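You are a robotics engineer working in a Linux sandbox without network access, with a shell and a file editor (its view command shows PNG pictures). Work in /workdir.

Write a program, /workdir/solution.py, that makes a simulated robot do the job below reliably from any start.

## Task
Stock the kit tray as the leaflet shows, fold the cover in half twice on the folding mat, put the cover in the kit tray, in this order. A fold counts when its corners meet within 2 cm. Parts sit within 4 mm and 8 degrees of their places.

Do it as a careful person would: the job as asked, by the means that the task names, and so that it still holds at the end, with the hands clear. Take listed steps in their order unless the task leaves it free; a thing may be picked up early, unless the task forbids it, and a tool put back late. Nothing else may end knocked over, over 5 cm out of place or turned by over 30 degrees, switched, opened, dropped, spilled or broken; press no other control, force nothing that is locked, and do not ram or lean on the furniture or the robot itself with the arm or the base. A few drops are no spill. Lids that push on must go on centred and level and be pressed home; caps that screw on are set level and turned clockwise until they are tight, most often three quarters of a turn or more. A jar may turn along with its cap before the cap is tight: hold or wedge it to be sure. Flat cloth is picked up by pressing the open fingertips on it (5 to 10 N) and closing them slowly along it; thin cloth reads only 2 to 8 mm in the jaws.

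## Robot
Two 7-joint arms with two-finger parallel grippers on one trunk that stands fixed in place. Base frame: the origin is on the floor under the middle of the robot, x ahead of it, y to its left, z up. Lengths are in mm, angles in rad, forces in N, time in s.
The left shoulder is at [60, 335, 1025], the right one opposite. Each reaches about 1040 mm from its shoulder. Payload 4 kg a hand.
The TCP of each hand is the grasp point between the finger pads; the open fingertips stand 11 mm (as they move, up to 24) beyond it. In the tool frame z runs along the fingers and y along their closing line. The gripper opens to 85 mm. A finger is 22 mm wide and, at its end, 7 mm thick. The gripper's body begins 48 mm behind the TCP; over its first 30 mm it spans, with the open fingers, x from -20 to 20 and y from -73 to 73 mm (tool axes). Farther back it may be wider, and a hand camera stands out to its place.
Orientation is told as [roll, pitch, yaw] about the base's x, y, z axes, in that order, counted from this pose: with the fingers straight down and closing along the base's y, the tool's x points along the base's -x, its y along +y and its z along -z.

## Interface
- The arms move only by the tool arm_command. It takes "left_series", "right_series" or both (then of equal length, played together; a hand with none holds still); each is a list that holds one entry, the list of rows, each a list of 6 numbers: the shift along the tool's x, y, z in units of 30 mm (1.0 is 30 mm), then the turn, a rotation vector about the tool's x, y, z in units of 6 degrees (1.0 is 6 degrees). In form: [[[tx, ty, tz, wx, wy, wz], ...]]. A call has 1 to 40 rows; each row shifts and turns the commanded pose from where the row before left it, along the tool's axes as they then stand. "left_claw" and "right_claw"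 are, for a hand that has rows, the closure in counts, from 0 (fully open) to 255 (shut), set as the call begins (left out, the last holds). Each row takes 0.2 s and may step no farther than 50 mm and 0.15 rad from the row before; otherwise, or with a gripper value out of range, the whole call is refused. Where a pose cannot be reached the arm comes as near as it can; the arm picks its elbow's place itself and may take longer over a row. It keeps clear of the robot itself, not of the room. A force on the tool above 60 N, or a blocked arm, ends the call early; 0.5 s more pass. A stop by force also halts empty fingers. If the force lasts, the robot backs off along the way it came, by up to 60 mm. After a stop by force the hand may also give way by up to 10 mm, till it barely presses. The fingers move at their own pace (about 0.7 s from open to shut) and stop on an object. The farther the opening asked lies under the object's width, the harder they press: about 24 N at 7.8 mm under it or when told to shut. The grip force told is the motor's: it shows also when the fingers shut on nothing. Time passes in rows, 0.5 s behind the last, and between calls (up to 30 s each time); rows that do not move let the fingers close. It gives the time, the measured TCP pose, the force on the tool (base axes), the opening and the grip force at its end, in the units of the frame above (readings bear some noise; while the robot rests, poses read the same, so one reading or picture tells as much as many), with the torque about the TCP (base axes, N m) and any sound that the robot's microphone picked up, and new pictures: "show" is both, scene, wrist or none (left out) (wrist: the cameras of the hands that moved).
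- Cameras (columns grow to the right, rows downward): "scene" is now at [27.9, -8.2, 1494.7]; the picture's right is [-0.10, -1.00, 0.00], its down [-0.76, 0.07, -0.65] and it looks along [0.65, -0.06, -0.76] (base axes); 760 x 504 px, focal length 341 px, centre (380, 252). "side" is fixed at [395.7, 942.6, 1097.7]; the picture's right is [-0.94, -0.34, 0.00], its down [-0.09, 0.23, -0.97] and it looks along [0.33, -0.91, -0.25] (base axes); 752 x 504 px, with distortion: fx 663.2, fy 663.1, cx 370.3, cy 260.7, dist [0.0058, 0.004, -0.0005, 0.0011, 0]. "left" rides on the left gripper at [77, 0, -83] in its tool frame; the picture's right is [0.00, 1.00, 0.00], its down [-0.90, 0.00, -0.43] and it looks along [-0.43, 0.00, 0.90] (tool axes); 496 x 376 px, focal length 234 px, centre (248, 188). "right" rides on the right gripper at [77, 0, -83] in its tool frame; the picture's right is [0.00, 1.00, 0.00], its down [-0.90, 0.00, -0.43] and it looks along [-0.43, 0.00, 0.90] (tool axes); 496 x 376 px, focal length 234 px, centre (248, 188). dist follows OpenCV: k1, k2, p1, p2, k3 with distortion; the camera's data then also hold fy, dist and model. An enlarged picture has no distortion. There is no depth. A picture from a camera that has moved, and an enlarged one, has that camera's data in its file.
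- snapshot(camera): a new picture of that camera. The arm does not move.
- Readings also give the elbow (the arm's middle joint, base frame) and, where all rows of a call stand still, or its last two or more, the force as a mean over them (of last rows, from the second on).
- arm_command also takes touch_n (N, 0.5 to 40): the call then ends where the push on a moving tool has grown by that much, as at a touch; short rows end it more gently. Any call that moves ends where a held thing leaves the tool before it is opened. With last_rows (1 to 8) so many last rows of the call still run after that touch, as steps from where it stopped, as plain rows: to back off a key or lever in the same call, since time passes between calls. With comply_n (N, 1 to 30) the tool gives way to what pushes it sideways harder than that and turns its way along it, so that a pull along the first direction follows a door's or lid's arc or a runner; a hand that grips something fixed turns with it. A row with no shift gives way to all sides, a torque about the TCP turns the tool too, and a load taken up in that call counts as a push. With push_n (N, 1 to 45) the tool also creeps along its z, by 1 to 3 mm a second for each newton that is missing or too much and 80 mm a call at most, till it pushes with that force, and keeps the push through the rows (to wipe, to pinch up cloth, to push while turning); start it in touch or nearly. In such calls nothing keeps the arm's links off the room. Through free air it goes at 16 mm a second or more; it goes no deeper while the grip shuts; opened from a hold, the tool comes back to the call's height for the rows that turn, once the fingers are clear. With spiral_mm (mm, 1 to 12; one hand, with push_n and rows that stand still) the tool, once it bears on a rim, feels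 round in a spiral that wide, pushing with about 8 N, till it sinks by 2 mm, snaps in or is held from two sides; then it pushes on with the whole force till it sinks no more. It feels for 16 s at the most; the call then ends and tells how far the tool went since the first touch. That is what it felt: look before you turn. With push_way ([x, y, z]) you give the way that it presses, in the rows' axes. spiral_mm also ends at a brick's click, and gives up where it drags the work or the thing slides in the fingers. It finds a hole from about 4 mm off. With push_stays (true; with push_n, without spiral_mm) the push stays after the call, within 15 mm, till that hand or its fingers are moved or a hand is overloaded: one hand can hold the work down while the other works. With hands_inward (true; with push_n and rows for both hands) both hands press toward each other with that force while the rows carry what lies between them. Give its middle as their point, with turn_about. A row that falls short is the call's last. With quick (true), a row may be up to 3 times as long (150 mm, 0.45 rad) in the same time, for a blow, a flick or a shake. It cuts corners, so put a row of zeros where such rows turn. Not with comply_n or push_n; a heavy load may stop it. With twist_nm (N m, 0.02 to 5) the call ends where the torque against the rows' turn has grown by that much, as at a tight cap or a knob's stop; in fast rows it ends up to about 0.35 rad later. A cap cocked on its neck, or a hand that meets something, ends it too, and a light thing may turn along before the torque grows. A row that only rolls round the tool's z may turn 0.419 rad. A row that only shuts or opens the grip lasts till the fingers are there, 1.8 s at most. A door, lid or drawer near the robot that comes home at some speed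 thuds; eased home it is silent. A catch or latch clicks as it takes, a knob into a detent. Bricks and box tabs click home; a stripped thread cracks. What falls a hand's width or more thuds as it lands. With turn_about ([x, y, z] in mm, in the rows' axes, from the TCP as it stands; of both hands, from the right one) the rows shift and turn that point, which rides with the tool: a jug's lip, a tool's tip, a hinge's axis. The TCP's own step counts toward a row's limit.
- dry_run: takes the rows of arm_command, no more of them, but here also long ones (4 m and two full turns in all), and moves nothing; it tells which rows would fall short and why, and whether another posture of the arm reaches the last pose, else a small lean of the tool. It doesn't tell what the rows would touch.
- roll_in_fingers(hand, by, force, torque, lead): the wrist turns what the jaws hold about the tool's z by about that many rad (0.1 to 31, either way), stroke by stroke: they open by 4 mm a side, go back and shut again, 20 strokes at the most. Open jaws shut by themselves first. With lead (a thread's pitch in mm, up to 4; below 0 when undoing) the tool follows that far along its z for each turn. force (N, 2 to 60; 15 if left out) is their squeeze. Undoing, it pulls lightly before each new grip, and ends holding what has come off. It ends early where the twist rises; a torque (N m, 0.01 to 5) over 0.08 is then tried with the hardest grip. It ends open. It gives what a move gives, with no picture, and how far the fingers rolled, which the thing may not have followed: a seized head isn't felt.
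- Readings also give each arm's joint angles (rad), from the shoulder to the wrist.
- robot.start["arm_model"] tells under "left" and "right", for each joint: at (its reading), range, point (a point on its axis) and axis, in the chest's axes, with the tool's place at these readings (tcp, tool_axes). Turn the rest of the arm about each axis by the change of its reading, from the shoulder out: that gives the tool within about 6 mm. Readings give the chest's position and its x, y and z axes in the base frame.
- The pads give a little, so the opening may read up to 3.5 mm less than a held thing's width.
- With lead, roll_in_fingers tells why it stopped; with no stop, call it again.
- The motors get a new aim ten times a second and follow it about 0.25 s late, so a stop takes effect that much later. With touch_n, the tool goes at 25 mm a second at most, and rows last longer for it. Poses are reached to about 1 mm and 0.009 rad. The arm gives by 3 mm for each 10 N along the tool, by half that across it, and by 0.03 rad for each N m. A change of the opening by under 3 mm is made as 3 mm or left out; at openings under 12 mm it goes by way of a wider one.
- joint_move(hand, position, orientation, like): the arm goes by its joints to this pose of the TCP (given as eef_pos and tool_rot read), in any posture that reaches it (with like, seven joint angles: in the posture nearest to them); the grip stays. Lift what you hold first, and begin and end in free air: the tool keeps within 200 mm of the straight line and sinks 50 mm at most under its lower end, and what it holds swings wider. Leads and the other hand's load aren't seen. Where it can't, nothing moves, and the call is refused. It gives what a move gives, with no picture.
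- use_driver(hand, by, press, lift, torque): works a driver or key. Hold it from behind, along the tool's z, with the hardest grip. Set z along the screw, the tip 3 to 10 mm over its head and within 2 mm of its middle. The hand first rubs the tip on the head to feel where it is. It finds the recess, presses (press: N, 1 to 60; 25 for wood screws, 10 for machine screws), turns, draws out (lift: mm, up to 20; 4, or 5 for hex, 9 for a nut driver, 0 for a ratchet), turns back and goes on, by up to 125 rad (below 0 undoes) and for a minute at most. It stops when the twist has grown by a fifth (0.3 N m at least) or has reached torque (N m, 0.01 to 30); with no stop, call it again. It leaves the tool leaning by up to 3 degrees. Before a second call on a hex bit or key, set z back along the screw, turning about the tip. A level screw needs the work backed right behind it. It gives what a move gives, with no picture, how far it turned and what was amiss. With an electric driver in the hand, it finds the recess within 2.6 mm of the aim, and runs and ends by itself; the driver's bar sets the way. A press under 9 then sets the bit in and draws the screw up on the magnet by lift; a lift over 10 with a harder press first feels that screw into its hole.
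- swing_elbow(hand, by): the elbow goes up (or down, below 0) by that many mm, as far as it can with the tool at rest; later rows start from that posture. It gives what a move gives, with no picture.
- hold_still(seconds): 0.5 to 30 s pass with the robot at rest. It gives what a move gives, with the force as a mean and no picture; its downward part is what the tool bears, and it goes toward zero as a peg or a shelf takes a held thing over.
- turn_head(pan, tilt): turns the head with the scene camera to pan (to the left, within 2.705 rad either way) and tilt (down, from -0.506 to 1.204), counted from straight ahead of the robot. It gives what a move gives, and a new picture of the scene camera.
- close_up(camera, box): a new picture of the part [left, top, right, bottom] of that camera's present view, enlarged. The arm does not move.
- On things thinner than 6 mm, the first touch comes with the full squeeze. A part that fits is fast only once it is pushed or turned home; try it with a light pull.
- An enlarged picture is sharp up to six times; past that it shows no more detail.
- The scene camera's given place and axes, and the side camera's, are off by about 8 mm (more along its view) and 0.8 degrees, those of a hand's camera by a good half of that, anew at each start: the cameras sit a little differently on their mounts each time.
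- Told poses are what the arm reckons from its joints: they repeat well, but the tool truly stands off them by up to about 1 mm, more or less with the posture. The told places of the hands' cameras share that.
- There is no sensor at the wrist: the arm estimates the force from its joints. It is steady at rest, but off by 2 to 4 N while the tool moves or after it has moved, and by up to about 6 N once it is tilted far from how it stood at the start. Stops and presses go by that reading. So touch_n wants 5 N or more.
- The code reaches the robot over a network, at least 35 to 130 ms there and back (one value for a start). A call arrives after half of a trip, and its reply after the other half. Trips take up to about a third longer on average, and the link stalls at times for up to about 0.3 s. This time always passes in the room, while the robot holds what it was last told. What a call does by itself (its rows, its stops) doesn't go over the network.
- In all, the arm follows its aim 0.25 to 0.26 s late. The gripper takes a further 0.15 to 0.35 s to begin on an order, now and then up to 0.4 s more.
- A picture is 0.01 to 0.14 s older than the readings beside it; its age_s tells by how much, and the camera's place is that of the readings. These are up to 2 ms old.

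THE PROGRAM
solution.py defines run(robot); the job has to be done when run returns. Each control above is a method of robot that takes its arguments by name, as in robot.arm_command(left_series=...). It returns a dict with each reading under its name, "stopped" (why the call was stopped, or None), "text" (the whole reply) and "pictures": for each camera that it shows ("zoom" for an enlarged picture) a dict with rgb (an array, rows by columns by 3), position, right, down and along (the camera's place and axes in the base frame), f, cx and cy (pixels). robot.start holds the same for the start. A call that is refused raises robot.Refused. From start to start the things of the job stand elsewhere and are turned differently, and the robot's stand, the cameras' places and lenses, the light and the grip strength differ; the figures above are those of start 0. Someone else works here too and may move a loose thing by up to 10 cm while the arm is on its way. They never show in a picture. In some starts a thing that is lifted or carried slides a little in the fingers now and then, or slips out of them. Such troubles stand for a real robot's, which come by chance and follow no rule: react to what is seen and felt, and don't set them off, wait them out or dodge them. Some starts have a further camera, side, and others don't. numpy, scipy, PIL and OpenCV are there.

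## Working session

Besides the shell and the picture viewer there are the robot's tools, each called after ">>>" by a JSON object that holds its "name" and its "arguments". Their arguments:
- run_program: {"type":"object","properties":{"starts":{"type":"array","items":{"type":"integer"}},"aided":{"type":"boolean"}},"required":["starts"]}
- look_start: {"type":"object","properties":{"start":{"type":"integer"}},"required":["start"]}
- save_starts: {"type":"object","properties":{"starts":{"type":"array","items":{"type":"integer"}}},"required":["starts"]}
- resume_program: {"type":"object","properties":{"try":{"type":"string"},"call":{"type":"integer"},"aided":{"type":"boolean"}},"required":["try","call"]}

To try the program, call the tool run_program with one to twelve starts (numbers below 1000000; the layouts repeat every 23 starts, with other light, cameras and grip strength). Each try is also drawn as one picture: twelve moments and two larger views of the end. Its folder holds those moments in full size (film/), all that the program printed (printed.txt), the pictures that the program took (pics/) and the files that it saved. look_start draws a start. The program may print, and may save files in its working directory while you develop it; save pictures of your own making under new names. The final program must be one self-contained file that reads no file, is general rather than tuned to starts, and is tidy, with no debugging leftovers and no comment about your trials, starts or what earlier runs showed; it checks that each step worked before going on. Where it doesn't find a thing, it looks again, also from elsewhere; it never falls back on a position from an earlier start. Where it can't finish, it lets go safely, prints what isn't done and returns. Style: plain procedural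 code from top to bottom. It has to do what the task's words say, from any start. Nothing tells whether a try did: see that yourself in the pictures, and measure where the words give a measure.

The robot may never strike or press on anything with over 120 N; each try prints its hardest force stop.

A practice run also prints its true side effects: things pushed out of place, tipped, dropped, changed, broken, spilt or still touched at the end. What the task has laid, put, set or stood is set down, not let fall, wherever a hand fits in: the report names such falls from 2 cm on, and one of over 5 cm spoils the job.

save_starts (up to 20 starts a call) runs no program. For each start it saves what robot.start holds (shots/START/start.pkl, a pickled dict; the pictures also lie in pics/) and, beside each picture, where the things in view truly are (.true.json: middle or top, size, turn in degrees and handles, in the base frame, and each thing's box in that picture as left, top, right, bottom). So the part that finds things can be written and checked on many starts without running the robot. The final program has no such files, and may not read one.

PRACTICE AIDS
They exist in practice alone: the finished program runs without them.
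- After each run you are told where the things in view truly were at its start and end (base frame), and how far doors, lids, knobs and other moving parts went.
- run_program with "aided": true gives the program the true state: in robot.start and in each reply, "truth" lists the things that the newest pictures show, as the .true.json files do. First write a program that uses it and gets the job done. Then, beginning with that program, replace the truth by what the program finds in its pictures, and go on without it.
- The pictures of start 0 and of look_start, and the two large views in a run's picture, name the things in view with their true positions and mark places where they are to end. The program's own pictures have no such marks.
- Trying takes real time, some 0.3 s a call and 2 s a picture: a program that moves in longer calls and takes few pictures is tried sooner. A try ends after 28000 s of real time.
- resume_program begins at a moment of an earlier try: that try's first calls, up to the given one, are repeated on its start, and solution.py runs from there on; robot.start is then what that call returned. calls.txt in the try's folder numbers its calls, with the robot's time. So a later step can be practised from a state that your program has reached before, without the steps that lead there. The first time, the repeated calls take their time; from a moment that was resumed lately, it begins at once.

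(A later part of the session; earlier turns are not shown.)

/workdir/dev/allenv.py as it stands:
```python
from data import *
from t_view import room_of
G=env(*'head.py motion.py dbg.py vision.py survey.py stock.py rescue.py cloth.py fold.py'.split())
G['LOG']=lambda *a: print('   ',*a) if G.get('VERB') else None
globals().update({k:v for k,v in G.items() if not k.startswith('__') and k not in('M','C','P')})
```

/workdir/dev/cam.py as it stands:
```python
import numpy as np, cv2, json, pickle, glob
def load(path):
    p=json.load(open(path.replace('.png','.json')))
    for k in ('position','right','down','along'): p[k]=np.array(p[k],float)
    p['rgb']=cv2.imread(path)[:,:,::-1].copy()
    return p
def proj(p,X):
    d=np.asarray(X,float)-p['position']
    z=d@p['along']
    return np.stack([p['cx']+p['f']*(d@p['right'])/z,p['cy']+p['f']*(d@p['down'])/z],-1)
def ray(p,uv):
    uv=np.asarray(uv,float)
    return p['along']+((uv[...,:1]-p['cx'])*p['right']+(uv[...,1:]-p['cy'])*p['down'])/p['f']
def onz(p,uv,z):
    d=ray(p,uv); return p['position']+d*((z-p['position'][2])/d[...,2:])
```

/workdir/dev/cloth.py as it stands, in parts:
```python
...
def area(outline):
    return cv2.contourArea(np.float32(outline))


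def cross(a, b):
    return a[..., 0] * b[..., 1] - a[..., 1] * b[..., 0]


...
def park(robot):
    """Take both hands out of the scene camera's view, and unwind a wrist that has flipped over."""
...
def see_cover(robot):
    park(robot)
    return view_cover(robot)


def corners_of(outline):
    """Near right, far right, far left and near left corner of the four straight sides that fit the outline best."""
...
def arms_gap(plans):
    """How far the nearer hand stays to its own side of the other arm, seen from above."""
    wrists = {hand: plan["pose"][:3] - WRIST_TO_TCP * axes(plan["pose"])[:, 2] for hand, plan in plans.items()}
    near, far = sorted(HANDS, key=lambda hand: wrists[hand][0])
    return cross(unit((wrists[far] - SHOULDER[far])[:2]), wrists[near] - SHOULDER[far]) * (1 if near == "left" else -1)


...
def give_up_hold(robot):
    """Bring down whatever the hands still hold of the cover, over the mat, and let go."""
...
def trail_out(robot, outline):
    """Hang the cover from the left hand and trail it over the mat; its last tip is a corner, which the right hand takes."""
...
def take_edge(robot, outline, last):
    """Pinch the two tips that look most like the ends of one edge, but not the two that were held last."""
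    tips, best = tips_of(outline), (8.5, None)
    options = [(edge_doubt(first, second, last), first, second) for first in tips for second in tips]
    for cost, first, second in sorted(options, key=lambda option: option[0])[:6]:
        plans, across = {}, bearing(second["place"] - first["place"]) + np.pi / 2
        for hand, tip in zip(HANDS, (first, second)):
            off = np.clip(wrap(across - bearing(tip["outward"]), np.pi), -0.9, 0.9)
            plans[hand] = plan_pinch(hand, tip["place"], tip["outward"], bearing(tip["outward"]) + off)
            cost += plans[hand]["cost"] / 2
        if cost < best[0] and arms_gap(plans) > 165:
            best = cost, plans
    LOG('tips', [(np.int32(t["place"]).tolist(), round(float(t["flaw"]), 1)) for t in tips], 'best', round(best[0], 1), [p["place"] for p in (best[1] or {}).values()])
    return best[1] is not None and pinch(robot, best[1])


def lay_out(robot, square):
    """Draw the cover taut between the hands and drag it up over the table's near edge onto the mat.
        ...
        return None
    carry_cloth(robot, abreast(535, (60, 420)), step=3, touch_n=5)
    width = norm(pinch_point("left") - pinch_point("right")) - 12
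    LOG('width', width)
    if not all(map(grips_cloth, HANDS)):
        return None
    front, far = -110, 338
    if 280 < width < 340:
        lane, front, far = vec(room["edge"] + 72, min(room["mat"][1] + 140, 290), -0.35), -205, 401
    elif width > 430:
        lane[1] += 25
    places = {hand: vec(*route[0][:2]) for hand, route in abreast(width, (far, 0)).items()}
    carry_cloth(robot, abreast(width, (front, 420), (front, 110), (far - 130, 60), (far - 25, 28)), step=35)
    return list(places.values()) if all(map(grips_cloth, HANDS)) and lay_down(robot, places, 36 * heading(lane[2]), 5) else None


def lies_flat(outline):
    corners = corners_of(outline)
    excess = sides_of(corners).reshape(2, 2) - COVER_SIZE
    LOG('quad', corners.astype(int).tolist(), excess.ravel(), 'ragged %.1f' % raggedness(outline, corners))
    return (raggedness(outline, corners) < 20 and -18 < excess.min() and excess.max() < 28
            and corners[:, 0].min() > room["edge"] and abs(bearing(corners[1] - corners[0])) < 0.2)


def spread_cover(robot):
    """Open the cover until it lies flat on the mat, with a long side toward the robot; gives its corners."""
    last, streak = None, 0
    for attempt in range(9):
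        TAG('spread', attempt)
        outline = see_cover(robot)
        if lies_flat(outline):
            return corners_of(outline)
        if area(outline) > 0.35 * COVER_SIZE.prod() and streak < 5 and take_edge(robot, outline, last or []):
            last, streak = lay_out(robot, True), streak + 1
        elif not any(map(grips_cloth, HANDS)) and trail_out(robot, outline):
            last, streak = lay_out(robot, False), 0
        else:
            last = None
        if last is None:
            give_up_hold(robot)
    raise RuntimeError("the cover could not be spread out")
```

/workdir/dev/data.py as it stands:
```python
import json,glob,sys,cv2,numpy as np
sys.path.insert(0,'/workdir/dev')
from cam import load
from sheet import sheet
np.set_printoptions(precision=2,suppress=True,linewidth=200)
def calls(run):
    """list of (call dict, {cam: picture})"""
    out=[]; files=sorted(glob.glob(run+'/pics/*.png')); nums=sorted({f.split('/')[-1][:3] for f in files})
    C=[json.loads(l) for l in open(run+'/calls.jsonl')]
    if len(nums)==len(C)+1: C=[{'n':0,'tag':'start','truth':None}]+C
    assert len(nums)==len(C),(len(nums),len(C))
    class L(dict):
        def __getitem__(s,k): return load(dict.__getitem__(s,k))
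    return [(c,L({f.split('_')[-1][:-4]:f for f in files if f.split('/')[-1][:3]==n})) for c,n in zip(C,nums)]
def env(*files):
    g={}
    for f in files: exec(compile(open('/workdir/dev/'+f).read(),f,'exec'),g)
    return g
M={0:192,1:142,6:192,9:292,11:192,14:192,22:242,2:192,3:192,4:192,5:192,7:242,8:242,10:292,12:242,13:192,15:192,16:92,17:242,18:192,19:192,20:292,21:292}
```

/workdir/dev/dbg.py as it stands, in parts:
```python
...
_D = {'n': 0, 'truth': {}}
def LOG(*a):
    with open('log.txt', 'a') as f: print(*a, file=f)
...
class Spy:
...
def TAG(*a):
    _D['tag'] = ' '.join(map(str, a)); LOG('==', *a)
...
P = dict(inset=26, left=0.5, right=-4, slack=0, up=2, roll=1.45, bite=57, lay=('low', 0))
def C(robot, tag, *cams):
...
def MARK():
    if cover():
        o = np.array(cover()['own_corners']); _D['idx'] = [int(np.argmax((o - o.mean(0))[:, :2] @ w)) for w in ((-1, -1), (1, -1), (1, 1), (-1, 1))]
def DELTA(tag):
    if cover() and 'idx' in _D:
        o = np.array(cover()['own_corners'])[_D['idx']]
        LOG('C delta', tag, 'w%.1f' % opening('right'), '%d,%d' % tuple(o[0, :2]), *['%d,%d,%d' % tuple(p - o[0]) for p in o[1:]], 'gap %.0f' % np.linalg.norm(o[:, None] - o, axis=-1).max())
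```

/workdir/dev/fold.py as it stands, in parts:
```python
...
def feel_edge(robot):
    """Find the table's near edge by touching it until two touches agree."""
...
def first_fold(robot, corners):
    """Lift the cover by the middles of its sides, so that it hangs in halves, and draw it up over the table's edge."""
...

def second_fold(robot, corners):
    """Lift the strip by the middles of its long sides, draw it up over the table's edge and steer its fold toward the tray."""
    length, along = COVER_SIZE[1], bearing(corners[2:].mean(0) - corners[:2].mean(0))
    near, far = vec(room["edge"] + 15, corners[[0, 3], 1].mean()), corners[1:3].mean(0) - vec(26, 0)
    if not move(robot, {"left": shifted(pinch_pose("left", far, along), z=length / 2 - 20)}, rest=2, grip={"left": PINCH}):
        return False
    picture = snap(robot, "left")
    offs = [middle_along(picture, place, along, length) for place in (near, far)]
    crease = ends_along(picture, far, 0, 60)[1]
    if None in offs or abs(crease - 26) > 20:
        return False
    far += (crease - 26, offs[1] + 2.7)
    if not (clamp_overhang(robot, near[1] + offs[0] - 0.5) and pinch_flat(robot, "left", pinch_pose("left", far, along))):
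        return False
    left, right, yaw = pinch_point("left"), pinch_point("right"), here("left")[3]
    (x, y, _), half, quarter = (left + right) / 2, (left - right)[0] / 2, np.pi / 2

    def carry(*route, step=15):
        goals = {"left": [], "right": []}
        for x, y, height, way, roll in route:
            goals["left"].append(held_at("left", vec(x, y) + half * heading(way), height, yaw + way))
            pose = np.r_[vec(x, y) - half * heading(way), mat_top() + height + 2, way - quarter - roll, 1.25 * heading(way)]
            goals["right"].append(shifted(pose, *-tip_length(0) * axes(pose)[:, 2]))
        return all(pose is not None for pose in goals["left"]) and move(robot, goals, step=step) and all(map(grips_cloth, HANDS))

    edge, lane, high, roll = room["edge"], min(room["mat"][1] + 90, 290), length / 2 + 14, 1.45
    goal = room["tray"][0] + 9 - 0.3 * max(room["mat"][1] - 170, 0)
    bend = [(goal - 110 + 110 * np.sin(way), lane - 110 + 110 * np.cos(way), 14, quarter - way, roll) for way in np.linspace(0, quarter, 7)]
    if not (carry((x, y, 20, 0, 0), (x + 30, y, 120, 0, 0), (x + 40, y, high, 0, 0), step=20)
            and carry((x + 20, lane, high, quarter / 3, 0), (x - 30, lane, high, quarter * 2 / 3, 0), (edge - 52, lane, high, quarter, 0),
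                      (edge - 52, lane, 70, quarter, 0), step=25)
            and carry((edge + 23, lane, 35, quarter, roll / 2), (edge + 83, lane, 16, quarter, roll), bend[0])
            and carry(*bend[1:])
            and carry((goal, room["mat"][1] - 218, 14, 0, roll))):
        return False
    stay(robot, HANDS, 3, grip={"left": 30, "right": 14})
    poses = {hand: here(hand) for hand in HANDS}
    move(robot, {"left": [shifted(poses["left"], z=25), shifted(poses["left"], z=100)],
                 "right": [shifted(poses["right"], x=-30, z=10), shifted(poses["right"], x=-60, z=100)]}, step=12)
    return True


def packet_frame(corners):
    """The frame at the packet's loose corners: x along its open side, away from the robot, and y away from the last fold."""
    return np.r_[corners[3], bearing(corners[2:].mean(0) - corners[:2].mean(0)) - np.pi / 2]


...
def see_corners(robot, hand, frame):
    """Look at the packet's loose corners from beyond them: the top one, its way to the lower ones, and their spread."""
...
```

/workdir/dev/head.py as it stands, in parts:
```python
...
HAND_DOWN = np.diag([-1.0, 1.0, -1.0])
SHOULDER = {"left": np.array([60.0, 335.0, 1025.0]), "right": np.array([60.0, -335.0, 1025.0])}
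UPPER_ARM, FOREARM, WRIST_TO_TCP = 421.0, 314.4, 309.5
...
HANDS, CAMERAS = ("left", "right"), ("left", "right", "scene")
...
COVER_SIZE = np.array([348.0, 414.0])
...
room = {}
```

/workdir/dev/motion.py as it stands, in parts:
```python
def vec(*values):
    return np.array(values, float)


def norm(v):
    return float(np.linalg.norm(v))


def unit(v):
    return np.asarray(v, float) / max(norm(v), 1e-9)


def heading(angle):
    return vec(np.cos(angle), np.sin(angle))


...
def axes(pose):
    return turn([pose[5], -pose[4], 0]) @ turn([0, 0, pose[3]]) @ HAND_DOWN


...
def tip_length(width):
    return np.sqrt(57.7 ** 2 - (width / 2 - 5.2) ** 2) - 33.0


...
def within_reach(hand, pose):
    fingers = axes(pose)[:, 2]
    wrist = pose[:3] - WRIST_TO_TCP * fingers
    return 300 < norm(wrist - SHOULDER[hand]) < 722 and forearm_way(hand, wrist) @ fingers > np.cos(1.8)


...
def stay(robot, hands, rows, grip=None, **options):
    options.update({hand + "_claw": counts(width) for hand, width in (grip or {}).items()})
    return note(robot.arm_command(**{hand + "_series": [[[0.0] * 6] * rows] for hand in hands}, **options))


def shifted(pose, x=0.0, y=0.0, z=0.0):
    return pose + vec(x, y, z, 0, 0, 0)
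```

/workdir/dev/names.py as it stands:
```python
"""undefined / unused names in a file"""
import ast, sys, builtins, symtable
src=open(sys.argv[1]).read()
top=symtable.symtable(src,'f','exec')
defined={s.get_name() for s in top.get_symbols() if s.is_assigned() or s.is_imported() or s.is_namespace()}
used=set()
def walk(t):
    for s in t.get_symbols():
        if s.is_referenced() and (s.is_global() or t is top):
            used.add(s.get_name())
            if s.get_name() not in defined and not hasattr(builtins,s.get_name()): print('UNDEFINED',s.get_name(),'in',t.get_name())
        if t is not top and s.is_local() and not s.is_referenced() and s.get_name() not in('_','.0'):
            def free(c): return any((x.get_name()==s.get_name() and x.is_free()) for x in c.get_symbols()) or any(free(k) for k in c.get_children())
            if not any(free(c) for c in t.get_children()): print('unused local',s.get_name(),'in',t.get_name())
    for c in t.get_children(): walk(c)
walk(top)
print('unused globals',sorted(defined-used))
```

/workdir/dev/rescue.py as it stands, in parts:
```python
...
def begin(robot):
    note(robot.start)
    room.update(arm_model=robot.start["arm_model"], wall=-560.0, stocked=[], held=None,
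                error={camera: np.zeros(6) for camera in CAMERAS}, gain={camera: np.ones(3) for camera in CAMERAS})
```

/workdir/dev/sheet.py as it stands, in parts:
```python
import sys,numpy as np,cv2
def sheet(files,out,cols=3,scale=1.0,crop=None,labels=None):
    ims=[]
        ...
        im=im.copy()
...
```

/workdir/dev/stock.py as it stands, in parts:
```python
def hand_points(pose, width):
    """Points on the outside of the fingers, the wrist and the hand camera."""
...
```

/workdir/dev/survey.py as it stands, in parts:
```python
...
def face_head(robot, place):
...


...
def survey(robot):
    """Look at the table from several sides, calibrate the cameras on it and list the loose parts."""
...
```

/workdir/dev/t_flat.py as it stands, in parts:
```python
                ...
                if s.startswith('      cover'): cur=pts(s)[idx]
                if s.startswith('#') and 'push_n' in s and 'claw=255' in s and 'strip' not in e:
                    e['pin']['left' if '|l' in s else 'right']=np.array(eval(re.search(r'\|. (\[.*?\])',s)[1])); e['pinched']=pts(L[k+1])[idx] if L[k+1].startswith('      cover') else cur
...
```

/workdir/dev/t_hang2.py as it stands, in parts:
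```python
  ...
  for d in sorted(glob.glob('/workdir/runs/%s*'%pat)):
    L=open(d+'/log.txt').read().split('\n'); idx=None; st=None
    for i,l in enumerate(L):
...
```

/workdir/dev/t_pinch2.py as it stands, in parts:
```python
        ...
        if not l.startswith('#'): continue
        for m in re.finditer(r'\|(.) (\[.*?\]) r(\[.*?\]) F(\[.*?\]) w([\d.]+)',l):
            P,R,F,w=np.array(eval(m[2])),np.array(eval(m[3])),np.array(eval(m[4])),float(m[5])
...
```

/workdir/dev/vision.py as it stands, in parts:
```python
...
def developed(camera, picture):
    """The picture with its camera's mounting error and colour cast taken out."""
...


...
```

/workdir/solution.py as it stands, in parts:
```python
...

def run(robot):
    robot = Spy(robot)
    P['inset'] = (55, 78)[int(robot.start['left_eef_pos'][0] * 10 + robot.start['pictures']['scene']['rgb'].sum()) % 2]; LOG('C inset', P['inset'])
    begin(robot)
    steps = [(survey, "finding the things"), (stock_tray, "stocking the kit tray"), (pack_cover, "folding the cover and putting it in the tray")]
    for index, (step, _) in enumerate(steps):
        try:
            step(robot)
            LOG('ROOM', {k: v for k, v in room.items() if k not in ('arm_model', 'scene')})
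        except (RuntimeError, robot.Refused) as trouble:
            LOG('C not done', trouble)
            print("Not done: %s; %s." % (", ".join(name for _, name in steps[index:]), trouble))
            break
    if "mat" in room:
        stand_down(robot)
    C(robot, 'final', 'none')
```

```bash
cd /workdir/dev && cat > t_gap.py <<'EOF'
from allenv import *
import re
out=[]
for d in sorted(glob.glob('/workdir/runs/0[3-5]*')):
    try: L=open(d+'/log.txt').read().split('\n')
    except OSError: continue
    for i,l in enumerate(L):
        if l.startswith('tips') and not l.rstrip().endswith('[]'):
            pose={};bad=''
            for s in L[i+1:i+30]:
                if s.startswith(('width','==')): break
                if s.startswith('   !'): bad+=s[4:70]
                if 'push_n' in s and 'claw=255' in s:
                    m=re.search(r'\|(.) (\[.*?\]) r(\[.*?\])',s); pose[m[1]]=(np.array(eval(m[2])),Rotation.from_euler('xyz',eval(m[3])).as_matrix()@HAND_DOWN)
            if len(pose)==2:
                w={h:pose[h[0]][0]-WRIST_TO_TCP*pose[h[0]][1][:,2] for h in HANDS}
                near,far=sorted(HANDS,key=lambda h:w[h][0])
                g=cross(unit((w[far]-SHOULDER[far])[:2]),w[near]-SHOULDER[far])*(1 if near=='left' else -1)
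                out.append((g,d[14:],bad[:150]))
            elif bad: out.append((-999,d[14:],l[l.index('best'):]+bad[:200]))
for o in sorted(out)[:50]: print('%.0f'%o[0],*o[1:])
EOF
python t_gap.py | cut -c1-250
```

```text
-999 032_start10 best 3.1 [array([936.88, 408.25]), array([515.63, 427.17])] left hand out of reach, approached as far as the arm can: row 3 (
-999 032_start10 best 3.1 [array([936.97, 408.13]), array([515.87, 426.87])] right hand out of reach, approached as far as the arm can: row 18 left hand out of reach, approached as far as the arm can: row 1 ( right hand out of reach, approached as fa
-999 032_start20 best 4.0 [array([923.2, 400.4]), array([516.92, 416.02])] left hand out of reach, approached as far as the arm can: row 18  right hand out of reach, approached as far as the arm can: row 18 stops so far: 1 stopped in row 18 (left han
-999 037_start34 best 6.3 [array([893.22, 377.08]), array([649.03, 120.1 ])] left hand out of reach, approached as far as the arm can: row 10  right hand out of reach, approached as far as the arm can: row 1 
157 050_start91  stopped in row 7 (right hand): the force on the tool changed by a
157 036_start39  stopped in row 8 (left hand): the force on the tool changed by as
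158 047_start66  stopped in row 9 (left hand): the force on the tool changed by as
160 050_start62  stopped in row 7 (left hand): the force on the tool changed by as
164 050_start99  stopped in row 11 (left hand): the force on the tool changed by a
165 036_start39  stopped in row 10 (right hand): the force on the tool changed by 
166 051_start107  stopped in row 8 (left hand): the force on the tool changed by as
167 051_start100  stopped in row 6 (right hand): the force on the tool changed by a
168 036_start43  stopped in row 9 (right hand): the force on the tool changed by a
169 038_start27  stopped in row 9 (left hand): the force on the tool changed by as
169 036_start34  stopped in row 9 (left hand): the force on the tool changed by as
170 051_start102  stopped in row 9 (right hand): the force on the tool changed by a
173 036_start29  stopped in row 9 (right hand): the force on the tool changed by a
175 051_start105  stopped in row 8 (right hand): the force on the tool changed by a
179 036_start34  stopped in row 8 (left hand): the force on the tool changed by as
182 050_start90  stopped in row 16 (right hand): the force on the tool changed by 
183 036_start27  stopped in row 9 (right hand): the force on the tool changed by a
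183 047_start66  stopped in row 8 (left hand): the force on the tool changed by as
183 032_start8  stopped in row 12 (left hand): the force on the tool changed by a
186 050_start94  stopped in row 11 (right hand): the force on the tool changed by 
190 050_start94  stopped in row 14 (right hand): the force on the tool changed by 
192 050_start79  stopped in row 10 (right hand): the force on the tool changed by 
192 036_start28  stopped in row 16 (left hand): the force on the tool changed by a
194 036_start27  stopped in row 10 (left hand): the force on the tool changed by a
196 038_start47  stopped in row 8 (right hand): the force on the tool changed by a
198 051_start108  stopped in row 11 (left hand): the force on the tool changed by a
198 050_start62  stopped in row 10 (right hand): the force on the tool changed by 
198 038_start43  stopped in row 11 (right hand): the force on the tool changed by 
198 050_start94  stopped in row 9 (right hand): the force on the tool changed by a
200 047_start67  stopped in row 10 (left hand): the force on the tool changed by a
200 032_start10  stopped in row 10 (left hand): the force on the tool changed by a
200 038_start27  stopped in row 10 (left hand): the force on the tool changed by a
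201 037_start39  stopped in row 10 (right hand): the force on the tool changed by 
202 051_start107  stopped in row 10 (right hand): the force on the tool changed by 
202 050_start90  stopped in row 11 (right hand): the force on the tool changed by 
206 032_start2  stopped in row 12 (left hand): the force on the tool changed by a
206 050_start96  stopped in row 11 (left hand): the force on the tool changed by a
210 051_start110  stopped in row 9 (right hand): the force on the tool changed by a
210 051_start106  stopped in row 13 (right hand): the force on the tool changed by 
212 036_start32  stopped in row 9 (left hand): the force on the tool changed by as
213 050_start96  stopped in row 11 (right hand): the force on the tool changed by 
215 050_start92  stopped in row 9 (left hand): the force on the tool changed by as
216 051_start110  stopped in row 13 (left hand): the force on the tool changed by a
216 051_start108  stopped in row 13 (right hand): the force on the tool changed by 
217 050_start62  stopped in row 14 (right hand): the force on the tool changed by 
217 051_start111  stopped in row 8 (right hand): the force on the tool changed by a
```

```bash
cd /workdir/dev && cat > t_spr.py <<'EOF'
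from data import *
F=[];L=[]
for r in sys.argv[3:]:
    last=None
    for c,p in calls('/workdir/runs/'+r):
        if c['tag'] and c['tag'].startswith('spread') and c['tag']!=last and 'zoom' in p:
            F.append(dict.__getitem__(p,'zoom')); L.append('%s #%d %s'%(r[9:],c['n'],c['tag']))
            last=c['tag']
F=[cv2.imread(f) for f in F]; F=[cv2.resize(f,(500,int(500*f.shape[0]/f.shape[1])),interpolation=cv2.INTER_AREA) for f in F]
print(len(F)); sheet(F,'/tmp/a.png',int(sys.argv[1]),float(sys.argv[2]),labels=L)
EOF
python t_spr.py 6 0.66 051_start100 051_start106
```

```text
27
```

View /tmp/a.png

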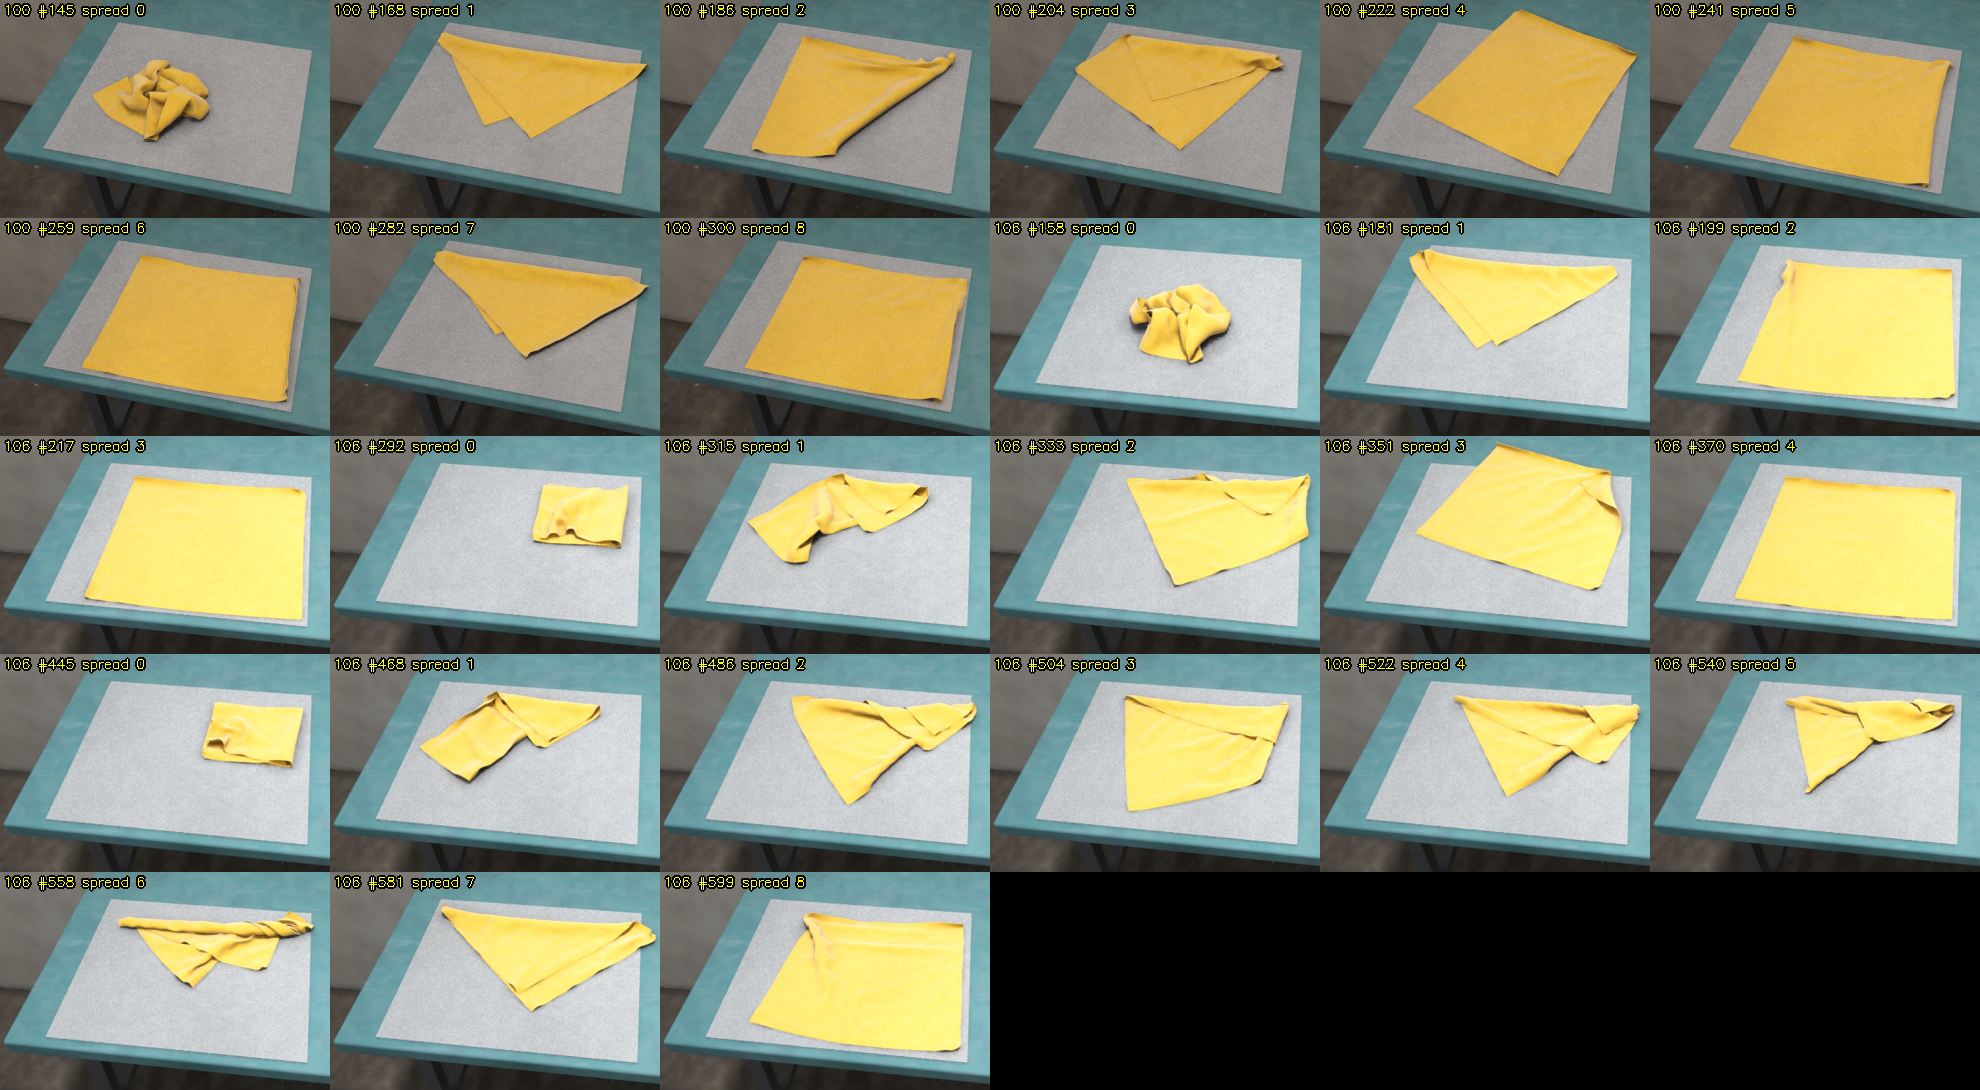

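```bash
cd /workdir/dev && cat > t_seq.py <<'EOF'
import sys,glob,re,numpy as np
for pat in sys.argv[1:]:
  for d in sorted(glob.glob('/workdir/runs/%s*'%pat)):
    L=open(d+'/log.txt').read().split('\n'); s=''; op=0; act=None
    for l in L:
        if l.startswith('      cover'): op=float(l.split()[-2])
        if l.startswith('== spread'):
            if l.endswith(' 0'): s+='\n%-7s'%d[14:].replace('_start','/')
            s+=' %d%%'%(op*100); act='T'; cost=''
        if l.startswith('quad') and op>0.85:
            v=re.findall(r'\[([^\[\]]*)\] ragged (\S+)',l)[0]; e=np.array(v[0].split(),float)
            if e[0]<40: s+='(%d,%d r%d)'%(e[1],e[3],float(v[1]))
        if l.startswith('tips') and not l.rstrip().endswith('[]'): act='E'; cost=l.split('best')[1].split()[0]
        if l.startswith('width'): s+=' -%s%s:%d->'%(act,cost,float(l.split()[1]))
        if l.startswith('C flat'):
            o=np.array(eval(re.search(r'\[\[.*?\]\]',l).group(0)),float); s+=' FLAT'
    print(s,end='')
print()
EOF
python t_seq.py 051 050 047 038
```

```text
051/100 24% -T:523-> 52% -E2.2:372-> 61% -E7.7:408-> 62% -E3.8:313-> 97% -E2.4:356-> 94%(-32,-19 r19) -E1.7:369-> 96%(-21,-11 r12) -T:521-> 54% -E2.8:377-> 95%(-14,-19 r16) -E2.5:357->
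051/101 23% -T:377-> 57% -E3.4:319-> 98% -E4.4:318-> 99% -E3.4:319-> 98% -E4.6:316-> 99% -E3.2:300-> 97% -T:508-> 24% -T:251-> 35% -E6.3:363->
051/102 19% 19% -T:387-> 50% -E5.7:320-> 89%(-106,-57 r30) -E3.6:324-> 97% -E3.9:317-> 100% -E2.0:387-> 98%(-7,2 r10) FLAT
051/102 25% 22% -T:507-> 56% -E1.4:350-> 96%(-22,3 r21) -E2.9:378-> 97%(-10,1 r9) FLAT
051/103 23% -T:472-> 51% -E2.7:362-> 86%(-30,-2 r13) -E1.2:375-> 97%(-10,0 r14) FLAT
051/104 22% -T:323-> 55% -E5.8:315-> 75% -E1.5:380-> 97%(-11,0 r11) FLAT
051/105 21% -T:358-> 34% -E4.5:343-> 90%(-51,9 r28) -E1.5:382-> 96%(-9,1 r8) FLAT
051/105 26% -T:419-> 64% -E3.2:304-> 97% -E5.0:315-> 98% -E4.8:318-> 97% -E2.5:366-> 97%(-21,6 r17) -E3.5:370-> 98%(-6,0 r7) FLAT
051/105 24% -T:400-> 55% -E3.1:382-> 96%(-14,0 r18) FLAT
051/106 21% -T:474-> 51% -E5.0:355-> 96%(-27,0 r21) -E2.9:381-> 97%(-5,1 r6) FLAT
051/106 25% -T:233-> 38% -E4.5:420-> 61% -E6.3:283-> 90%(-101,43 r32) -E4.1:382-> 96%(-7,0 r7) FLAT
051/106 25% -T:244-> 36% -E5.0:402-> 46% -E3.6:402-> 61% -E7.2:415-> 46% -E4.2:385-> 35% -E5.3:477-> 33% -T:499-> 51% -E3.6:370-> 91%(-52,0 r21) -E2.4:384->
051/107 27% -T:454-> 52% -E4.7:325-> 100% -E1.3:382-> 97%(-10,0 r14) FLAT
051/107 25% -T:263-> 38% -E4.5:412-> 42% -E3.9:362-> 99%(-8,-2 r12) FLAT
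051/107 24% -T:224-> 34% -E4.6:444-> 44% -E5.1:364-> 94%(-8,0 r43) -E1.0:378-> 99%(-4,1 r12) FLAT
051/108 28% -T:497-> 50% -E4.4:357-> 92%(-51,4 r22) -E2.4:380-> 98%(-10,1 r14) FLAT
051/108 25% -T:241-> 36% -E4.0:362-> 40% -E6.9:406-> 59% -E5.4:436-> 45% -E3.7:369-> 94%(-29,2 r25) -E2.2:375-> 88%(-27,-26 r32) -T:521-> 55% -E2.1:369-> 96%(-9,-1 r9) FLAT
051/109 22% -T:490-> 65% -E2.2:372-> 97%(-20,7 r13) -E1.3:381-> 98%(-10,-1 r10) FLAT
051/110 22% -T:473-> 51% -E4.5:355-> 94%(-40,-2 r27) -E2.7:377-> 99%(-8,2 r7) FLAT
051/110 26% -T:362-> 50% -E4.1:382-> 56% -E5.9:372-> 93%(-41,0 r28) -E1.7:381-> 97%(-14,0 r10) FLAT
051/111 25% -T:396-> 49% -E4.1:343-> 53% -T:523-> 53% -E2.0:371-> 97%(-16,1 r10) FLAT
050/62  28% -T:502-> 45% -E1.9:365-> 95%(-19,-23 r17) -E4.3:360-> 99%(-5,-1 r11) FLAT
050/62  24% -T:310-> 56% -E5.7:322-> 99% -E5.6:312-> 97% -E4.5:322-> 98% -E3.2:355-> 95%(-17,3 r12) FLAT
050/79  19% -T:461-> 51% -E4.8:329-> 85% -E1.9:379-> 98%(-9,0 r8) FLAT
050/90  22% -T:451-> 51% -E4.3:287-> 88% -E6.7:276-> 88% -T:516-> 39% -E3.1:386-> 96%(-17,1 r16) FLAT
050/91  27% -T:406-> 57% -E3.7:320-> 97% -E2.5:355-> 97%(-21,0 r21) -E1.7:381-> 97%(-10,-1 r7) FLAT
050/92  23% -T:517-> 52% -E2.0:373-> 98%(-15,-2 r15) FLAT
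050/93  20% -T:402-> 34% -T:521-> 53% -E2.4:350-> 95%(-25,-3 r32) -E2.0:377-> 98%(-10,0 r9) FLAT
050/94  25% -T:424-> 51% -E4.5:320-> 52% -E7.5:478-> 53% -E3.3:368-> 92%(-44,0 r20) -E2.1:369-> 97%(-11,-1 r9) FLAT
050/95  24% -T:474-> 52% -E3.1:376-> 84% -E4.7:313-> 88%(-71,-19 r8) -E2.6:349-> 87%(-47,-50 r30) -E4.8:330-> 96%(-17,1 r16) -E1.5:379-> 98%(-14,2 r8) FLAT
050/96  24% -T:492-> 50% -E3.4:343-> 96% 88% -E5.4:305-> 99% -E3.3:396-> 98%(-9,0 r11) FLAT
050/97  24% -T:516-> 50% -E2.2:395-> 99%(-9,2 r16) FLAT
050/98  24% -T:483-> 61% -E1.2:383-> 98%(-9,-1 r16) FLAT
050/99  21% -T:373-> 74% -E2.7:333-> 98% -E4.5:302-> 99% -E2.6:393-> 99%(-3,3 r15) FLAT
050/99  20% -T:324-> 64% -E3.2:375-> 97%(-16,5 r10) FLAT
047/63  22% -T:468-> 49% -E1.9:380-> 75% -E2.0:370-> 99%(-8,0 r12) FLAT
047/64  22% -T:393-> 69% -E3.2:384-> 98%(-12,-2 r11) FLAT
047/65  25% -T:441-> 50% -E3.5:373-> 79% -E4.3:313-> 95%(-161,-126 r63) 95%(-162,-130 r63) 95%(-168,-125 r62) 95%(-184,-120 r63) 95%(-161,-127 r63) 95%(-161,-118 r63)
047/66  24% -T:399-> 50% -E4.3:323-> 99% -E4.3:386-> 98%(-18,-4 r12) -E1.9:380-> 98%(-11,-2 r10) FLAT
047/67  22% -T:391-> 50% -E5.4:373-> 79% -E6.7:284-> 84% -E3.5:335-> 87%(-58,-50 r13) -E2.9:325-> 97%(-18,1 r5) -E1.0:375-> 97%(-14,-2 r8) FLAT
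047/67  41% -E1.3:379-> 50% -E2.1:373-> 49% -E2.6:382-> 54% -E1.8:378-> 96%(-12,0 r7) FLAT
047/68  27% -T:426-> 63% -E3.2:369-> 95%(-28,1 r27) -E1.7:377-> 97%(-7,1 r6) FLAT
047/69  23% -T:507-> 52% -E1.4:383-> 98%(-14,0 r15) FLAT
047/70  20% -T:364-> 31% -T:523-> 59% 17% -T:436-> 60% -E2.6:365-> 95%(-23,0 r20) -E2.0:380-> 98%(-14,1 r12) FLAT
047/71  25% -T:467-> 51% -E5.1:378-> 81% -E5.9:319-> 95%(-25,4 r31) -E1.7:373-> 97%(-12,0 r10) FLAT
047/85  28% -T:488-> 50% -E4.2:358-> 91%(-39,0 r21) -E1.5:379-> 97%(-12,1 r9) FLAT
038/27  24% -T:475-> 50% -E1.8:330-> 98% -E4.0:320-> 98% -E3.9:316-> 99% -E3.5:322-> 98% -E3.4:363-> 98%(-6,1 r10) FLAT
038/28  24% -T:520-> 55% -E2.1:375-> 89%(0,1 r16) -E1.4:383-> 97%(-8,0 r8) FLAT
038/29  24% -T:520-> 52% -E2.1:367-> 91%(-40,-31 r27) -E3.5:349-> 92%(-36,-32 r16) -E2.8:340-> 97%(-12,1 r26) -E1.6:378-> 97%(-6,-2 r12) FLAT
038/32  23% -T:392-> 54% -E2.6:373-> 97%(-17,0 r8) FLAT
038/34  23% -T:495-> 49% -E4.1:371-> 92%(-30,2 r33) -E1.4:363-> 98%(-9,0 r11) FLAT
038/39  28% -T:499-> 48% -E4.7:343-> 91%(-40,-11 r17) -E2.6:379-> 98%(-7,0 r20) -E1.8:383-> 97%(-9,1 r10) FLAT
038/43  24% -T:491-> 55% -E5.4:363-> 43% -T:520-> 53% -E3.3:365-> 57% -T:495-> 51% -E4.0:363-> 77% -E3.5:376-> 97%(-16,2 r10) FLAT
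038/47  20% -T:318-> 27% -T:395-> 61% -E2.6:369-> 96%(-20,-1 r13) -E1.3:383-> 96%(-10,0 r12) FLAT
```

```bash
cd /workdir/dev && cat > /tmp/t1.py <<'EOF'
import sys; sys.path.insert(0,'/workdir/dev')
from allenv import *
room.update(table=740)
for lean in (0.6,0.75,0.9,1.0,1.1,1.25):
    out=[]
    for roll in (-0.4,0,0.4,0.7,1.0,1.45):
        pose=np.r_[700,100,16,-np.pi/2-roll,lean*heading(0)]
        pose=shifted(pose,*-tip_length(0)*axes(pose)[:,2])
        out.append('%5.1f'%hand_points(pose,3)[:,2].min())
    reach=[]
    for x,y,way in ((437,290,1.57),(670,290,1.57),(760,250,0.8),(787,180,0),(787,-126,0)):
        pose=np.r_[vec(x,y)-75*heading(way),758,way-np.pi/2,lean*heading(way)]
        pose=shifted(pose,*-tip_length(0)*axes(pose)[:,2]); w=pose[:3]-WRIST_TO_TCP*axes(pose)[:,2]
        reach.append('%d%s'%(norm(w-SHOULDER['right']),'' if within_reach('right',pose) else '!'))
    print(lean,*out,reach)
EOF
python /tmp/t1.py
```

```text
0.6   8.8  10.8   8.8   8.0   7.9   9.1 ['522', '708', '650', '692', '508']
0.75   7.3   9.8   7.3   6.4   6.3   7.7 ['496', '690', '612', '667', '473']
0.9   6.1   7.9   6.1   5.0   4.9   6.5 ['478', '677', '581', '648', '446']
1.0   4.9   5.9   4.9   4.2   4.1   5.8 ['470', '672', '566', '640', '434']
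1.1  -4.0  -3.3  -4.0   1.0   3.4   5.2 ['467', '669', '555', '635', '427']
1.25 -17.5 -16.7 -17.5 -12.2  -2.3   4.6 ['471', '672', '548', '635', '426']
```

```bash
cd /workdir && python - <<'EOF'
s=open('dev/cloth.py').read()
s=s.replace("if cost < best[0] and arms_gap(plans) > 165:","if cost < best[0] and arms_gap(plans) > 145:")
s=s.replace("lane, front, far = vec(room[\"edge\"] + 72, min(room[\"mat\"][1] + 140, 290), -0.35), -205, 401","lane, front, far = vec(room[\"edge\"] + 78, min(room[\"mat\"][1] + 145, 295), -0.38), -215, 401")
old=s[s.index("    last, streak = None, 0\n"):]
new='''    last, doubt = None, 0
    for attempt in range(P.get('rounds', 18)):
        TAG('spread', attempt)
        outline = see_cover(robot)
        if lies_flat(outline):
            return corners_of(outline)
        share = area(outline) / COVER_SIZE.prod()
        doubt += 1 if share > 0.75 else 3
        LOG('share %.2f' % share, doubt)
        if share > 0.43 and doubt < 9 and take_edge(robot, outline, last or []):
            last = lay_out(robot, True)
        elif not any(map(grips_cloth, HANDS)) and trail_out(robot, outline):
            last, doubt = lay_out(robot, False), -3
        else:
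            last = None
        if last is None:
            give_up_hold(robot)
    raise RuntimeError("the cover could not be spread out")
'''
s=s.replace(old,new)
open('dev/cloth.py','w').write(s)
f=open('dev/fold.py').read()
a=f.index("def second_fold"); b=f.index("def packet_frame")
sf=f[a:b]
sf=sf.replace("near[1] + offs[0] - 0.5","near[1] + offs[0] + P['off']")
sf=sf.replace("for x, y, height, way, roll in route:","for x, y, height, way, roll, *lean in route:").replace("1.25 * heading(way)]","(lean or [1.25])[0] * heading(way)]")
i=sf.index("    edge, lane, high, roll"); j=sf.index("    stay(robot, HANDS, 3, grip={\"left\": 30")
sf=sf[:i]+'''    edge, lane, high = room["edge"], min(room["mat"][1] + 90, 290), length / 2 + 14
    goal = room["tray"][0] + 9 - 0.3 * max(room["mat"][1] - 170, 0)
    for k, (roll, lean) in enumerate(P['variants']):
        bend = [(goal - 110 + 110 * np.sin(way), lane - 110 + 110 * np.cos(way), 14, quarter - way, roll, lean) for way in np.linspace(0, quarter, 7)]
        if k == 0:
            ok = carry((x, y, 20, 0, 0), (x + 30, y, 120, 0, 0), (x + 40, y, high, 0, 0), step=20)
        else:
            ok = carry((goal - 20, room["mat"][1] - 180, 70, 0, P['variants'][k - 1][0] / 2, 1.0), (goal - 90, room["mat"][1] - 80, 160, 0, 0, 1.1), (x + 40, y, high, 0, 0), step=25)
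        if not (ok and carry((x + 20, lane, high, quarter / 3, 0), (x - 30, lane, high, quarter * 2 / 3, 0), (edge - 52, lane, high, quarter, 0),
                      (edge - 52, lane, 70, quarter, 0), step=25)): return False
        DELTA('front')
        if not carry((edge + 23, lane, 35, quarter, roll / 2, lean), (edge + 83, lane, 16, quarter, roll, lean), bend[0]): return False
        DELTA('on')
        if not (carry(*bend[1:]) and carry((goal, room["mat"][1] - 218, 14, 0, roll, lean))): return False
        DELTA('laid %d off %g roll %g face %s' % (k, P['off'], roll, 'acw' if (_D['idx'][1] - _D['idx'][0]) % 4 == 1 else 'cw'))
        C(robot, 'laid')
'''+sf[j:]
open('dev/exp14.py','w').write('\n\n'+sf+'''def run(robot):
    robot = Spy(robot); begin(robot)
    seed = int(robot.start['pictures']['scene']['rgb'].astype(int).sum())
    rng = np.random.default_rng(seed)
    V = [(0, 1.0), (0.7, 1.0), (1.45, 1.25)]
    P.update(off=(-0.5, 9)[seed % 2], variants=[V[k] for k in rng.permutation(2)] + [V[2]] + [V[rng.integers(2)]], rounds=7, inset=55)
    survey(robot); room['parts'] = []
    try:
        park(robot); feel_edge(robot)
        room["scene"] = developed("scene", face_head(robot, room["mat"][:2] - vec(0, 100)))
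        LOG('ROOM', {k: v for k, v in room.items() if k not in ('arm_model', 'scene')})
        corners = spread_cover(robot); C(robot, 'flat'); MARK(); TAG('fold 1')
        if not first_fold(robot, corners): return print('fold 1 failed')
        outline = see_cover(robot); C(robot, 'strip'); TAG('fold 2')
        if not second_fold(robot, corners_of(outline)): return print('fold 2 failed')
        outline = see_cover(robot); C(robot, 'packet'); DELTA('packet')
        see_corners(robot, 'left', packet_frame(corners_of(outline)))
    except RuntimeError as e:
        print('not done', e)
''')
EOF
dev/mk.sh dev/head.py dev/motion.py dev/dbg.py dev/vision.py dev/survey.py dev/stock.py dev/rescue.py dev/cloth.py dev/fold.py dev/exp14.py; python dev/names.py solution.py | grep -v "unused local"; sed -n 1,60p dev/exp14.py
```

```text
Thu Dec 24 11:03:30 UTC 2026
unused globals ['_pickle', '_time', 'pack_cover', 'run', 'stock_tray']


def second_fold(robot, corners):
    """Lift the strip by the middles of its long sides, draw it up over the table's edge and steer its fold toward the tray."""
    length, along = COVER_SIZE[1], bearing(corners[2:].mean(0) - corners[:2].mean(0))
    near, far = vec(room["edge"] + 15, corners[[0, 3], 1].mean()), corners[1:3].mean(0) - vec(26, 0)
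    if not move(robot, {"left": shifted(pinch_pose("left", far, along), z=length / 2 - 20)}, rest=2, grip={"left": PINCH}):
        return False
    picture = snap(robot, "left")
    offs = [middle_along(picture, place, along, length) for place in (near, far)]
    crease = ends_along(picture, far, 0, 60)[1]
    if None in offs or abs(crease - 26) > 20:
        return False
    far += (crease - 26, offs[1] + 2.7)
    if not (clamp_overhang(robot, near[1] + offs[0] + P['off']) and pinch_flat(robot, "left", pinch_pose("left", far, along))):
        return False
    left, right, yaw = pinch_point("left"), pinch_point("right"), here("left")[3]
    (x, y, _), half, quarter = (left + right) / 2, (left - right)[0] / 2, np.pi / 2

    def carry(*route, step=15):
        goals = {"left": [], "right": []}
        for x, y, height, way, roll, *lean in route:
            goals["left"].append(held_at("left", vec(x, y) + half * heading(way), height, yaw + way))
            pose = np.r_[vec(x, y) - half * heading(way), mat_top() + height + 2, way - quarter - roll, (lean or [1.25])[0] * heading(way)]
            goals["right"].append(shifted(pose, *-tip_length(0) * axes(pose)[:, 2]))
        return all(pose is not None for pose in goals["left"]) and move(robot, goals, step=step) and all(map(grips_cloth, HANDS))

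    edge, lane, high = room["edge"], min(room["mat"][1] + 90, 290), length / 2 + 14
    goal = room["tray"][0] + 9 - 0.3 * max(room["mat"][1] - 170, 0)
    for k, (roll, lean) in enumerate(P['variants']):
        bend = [(goal - 110 + 110 * np.sin(way), lane - 110 + 110 * np.cos(way), 14, quarter - way, roll, lean) for way in np.linspace(0, quarter, 7)]
        if k == 0:
            ok = carry((x, y, 20, 0, 0), (x + 30, y, 120, 0, 0), (x + 40, y, high, 0, 0), step=20)
        else:
            ok = carry((goal - 20, room["mat"][1] - 180, 70, 0, P['variants'][k - 1][0] / 2, 1.0), (goal - 90, room["mat"][1] - 80, 160, 0, 0, 1.1), (x + 40, y, high, 0, 0), step=25)
        if not (ok and carry((x + 20, lane, high, quarter / 3, 0), (x - 30, lane, high, quarter * 2 / 3, 0), (edge - 52, lane, high, quarter, 0),
                      (edge - 52, lane, 70, quarter, 0), step=25)): return False
        DELTA('front')
        if not carry((edge + 23, lane, 35, quarter, roll / 2, lean), (edge + 83, lane, 16, quarter, roll, lean), bend[0]): return False
        DELTA('on')
        if not (carry(*bend[1:]) and carry((goal, room["mat"][1] - 218, 14, 0, roll, lean))): return False
        DELTA('laid %d off %g roll %g face %s' % (k, P['off'], roll, 'acw' if (_D['idx'][1] - _D['idx'][0]) % 4 == 1 else 'cw'))
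        C(robot, 'laid')
    stay(robot, HANDS, 3, grip={"left": 30, "right": 14})
    poses = {hand: here(hand) for hand in HANDS}
    move(robot, {"left": [shifted(poses["left"], z=25), shifted(poses["left"], z=100)],
                 "right": [shifted(poses["right"], x=-30, z=10), shifted(poses["right"], x=-60, z=100)]}, step=12)
    return True


def run(robot):
    robot = Spy(robot); begin(robot)
    seed = int(robot.start['pictures']['scene']['rgb'].astype(int).sum())
    rng = np.random.default_rng(seed)
    V = [(0, 1.0), (0.7, 1.0), (1.45, 1.25)]
    P.update(off=(-0.5, 9)[seed % 2], variants=[V[k] for k in rng.permutation(2)] + [V[2]] + [V[rng.integers(2)]], rounds=7, inset=55)
    survey(robot); room['parts'] = []
    try:
        park(robot); feel_edge(robot)
        room["scene"] = developed("scene", face_head(robot, room["mat"][:2] - vec(0, 100)))
```

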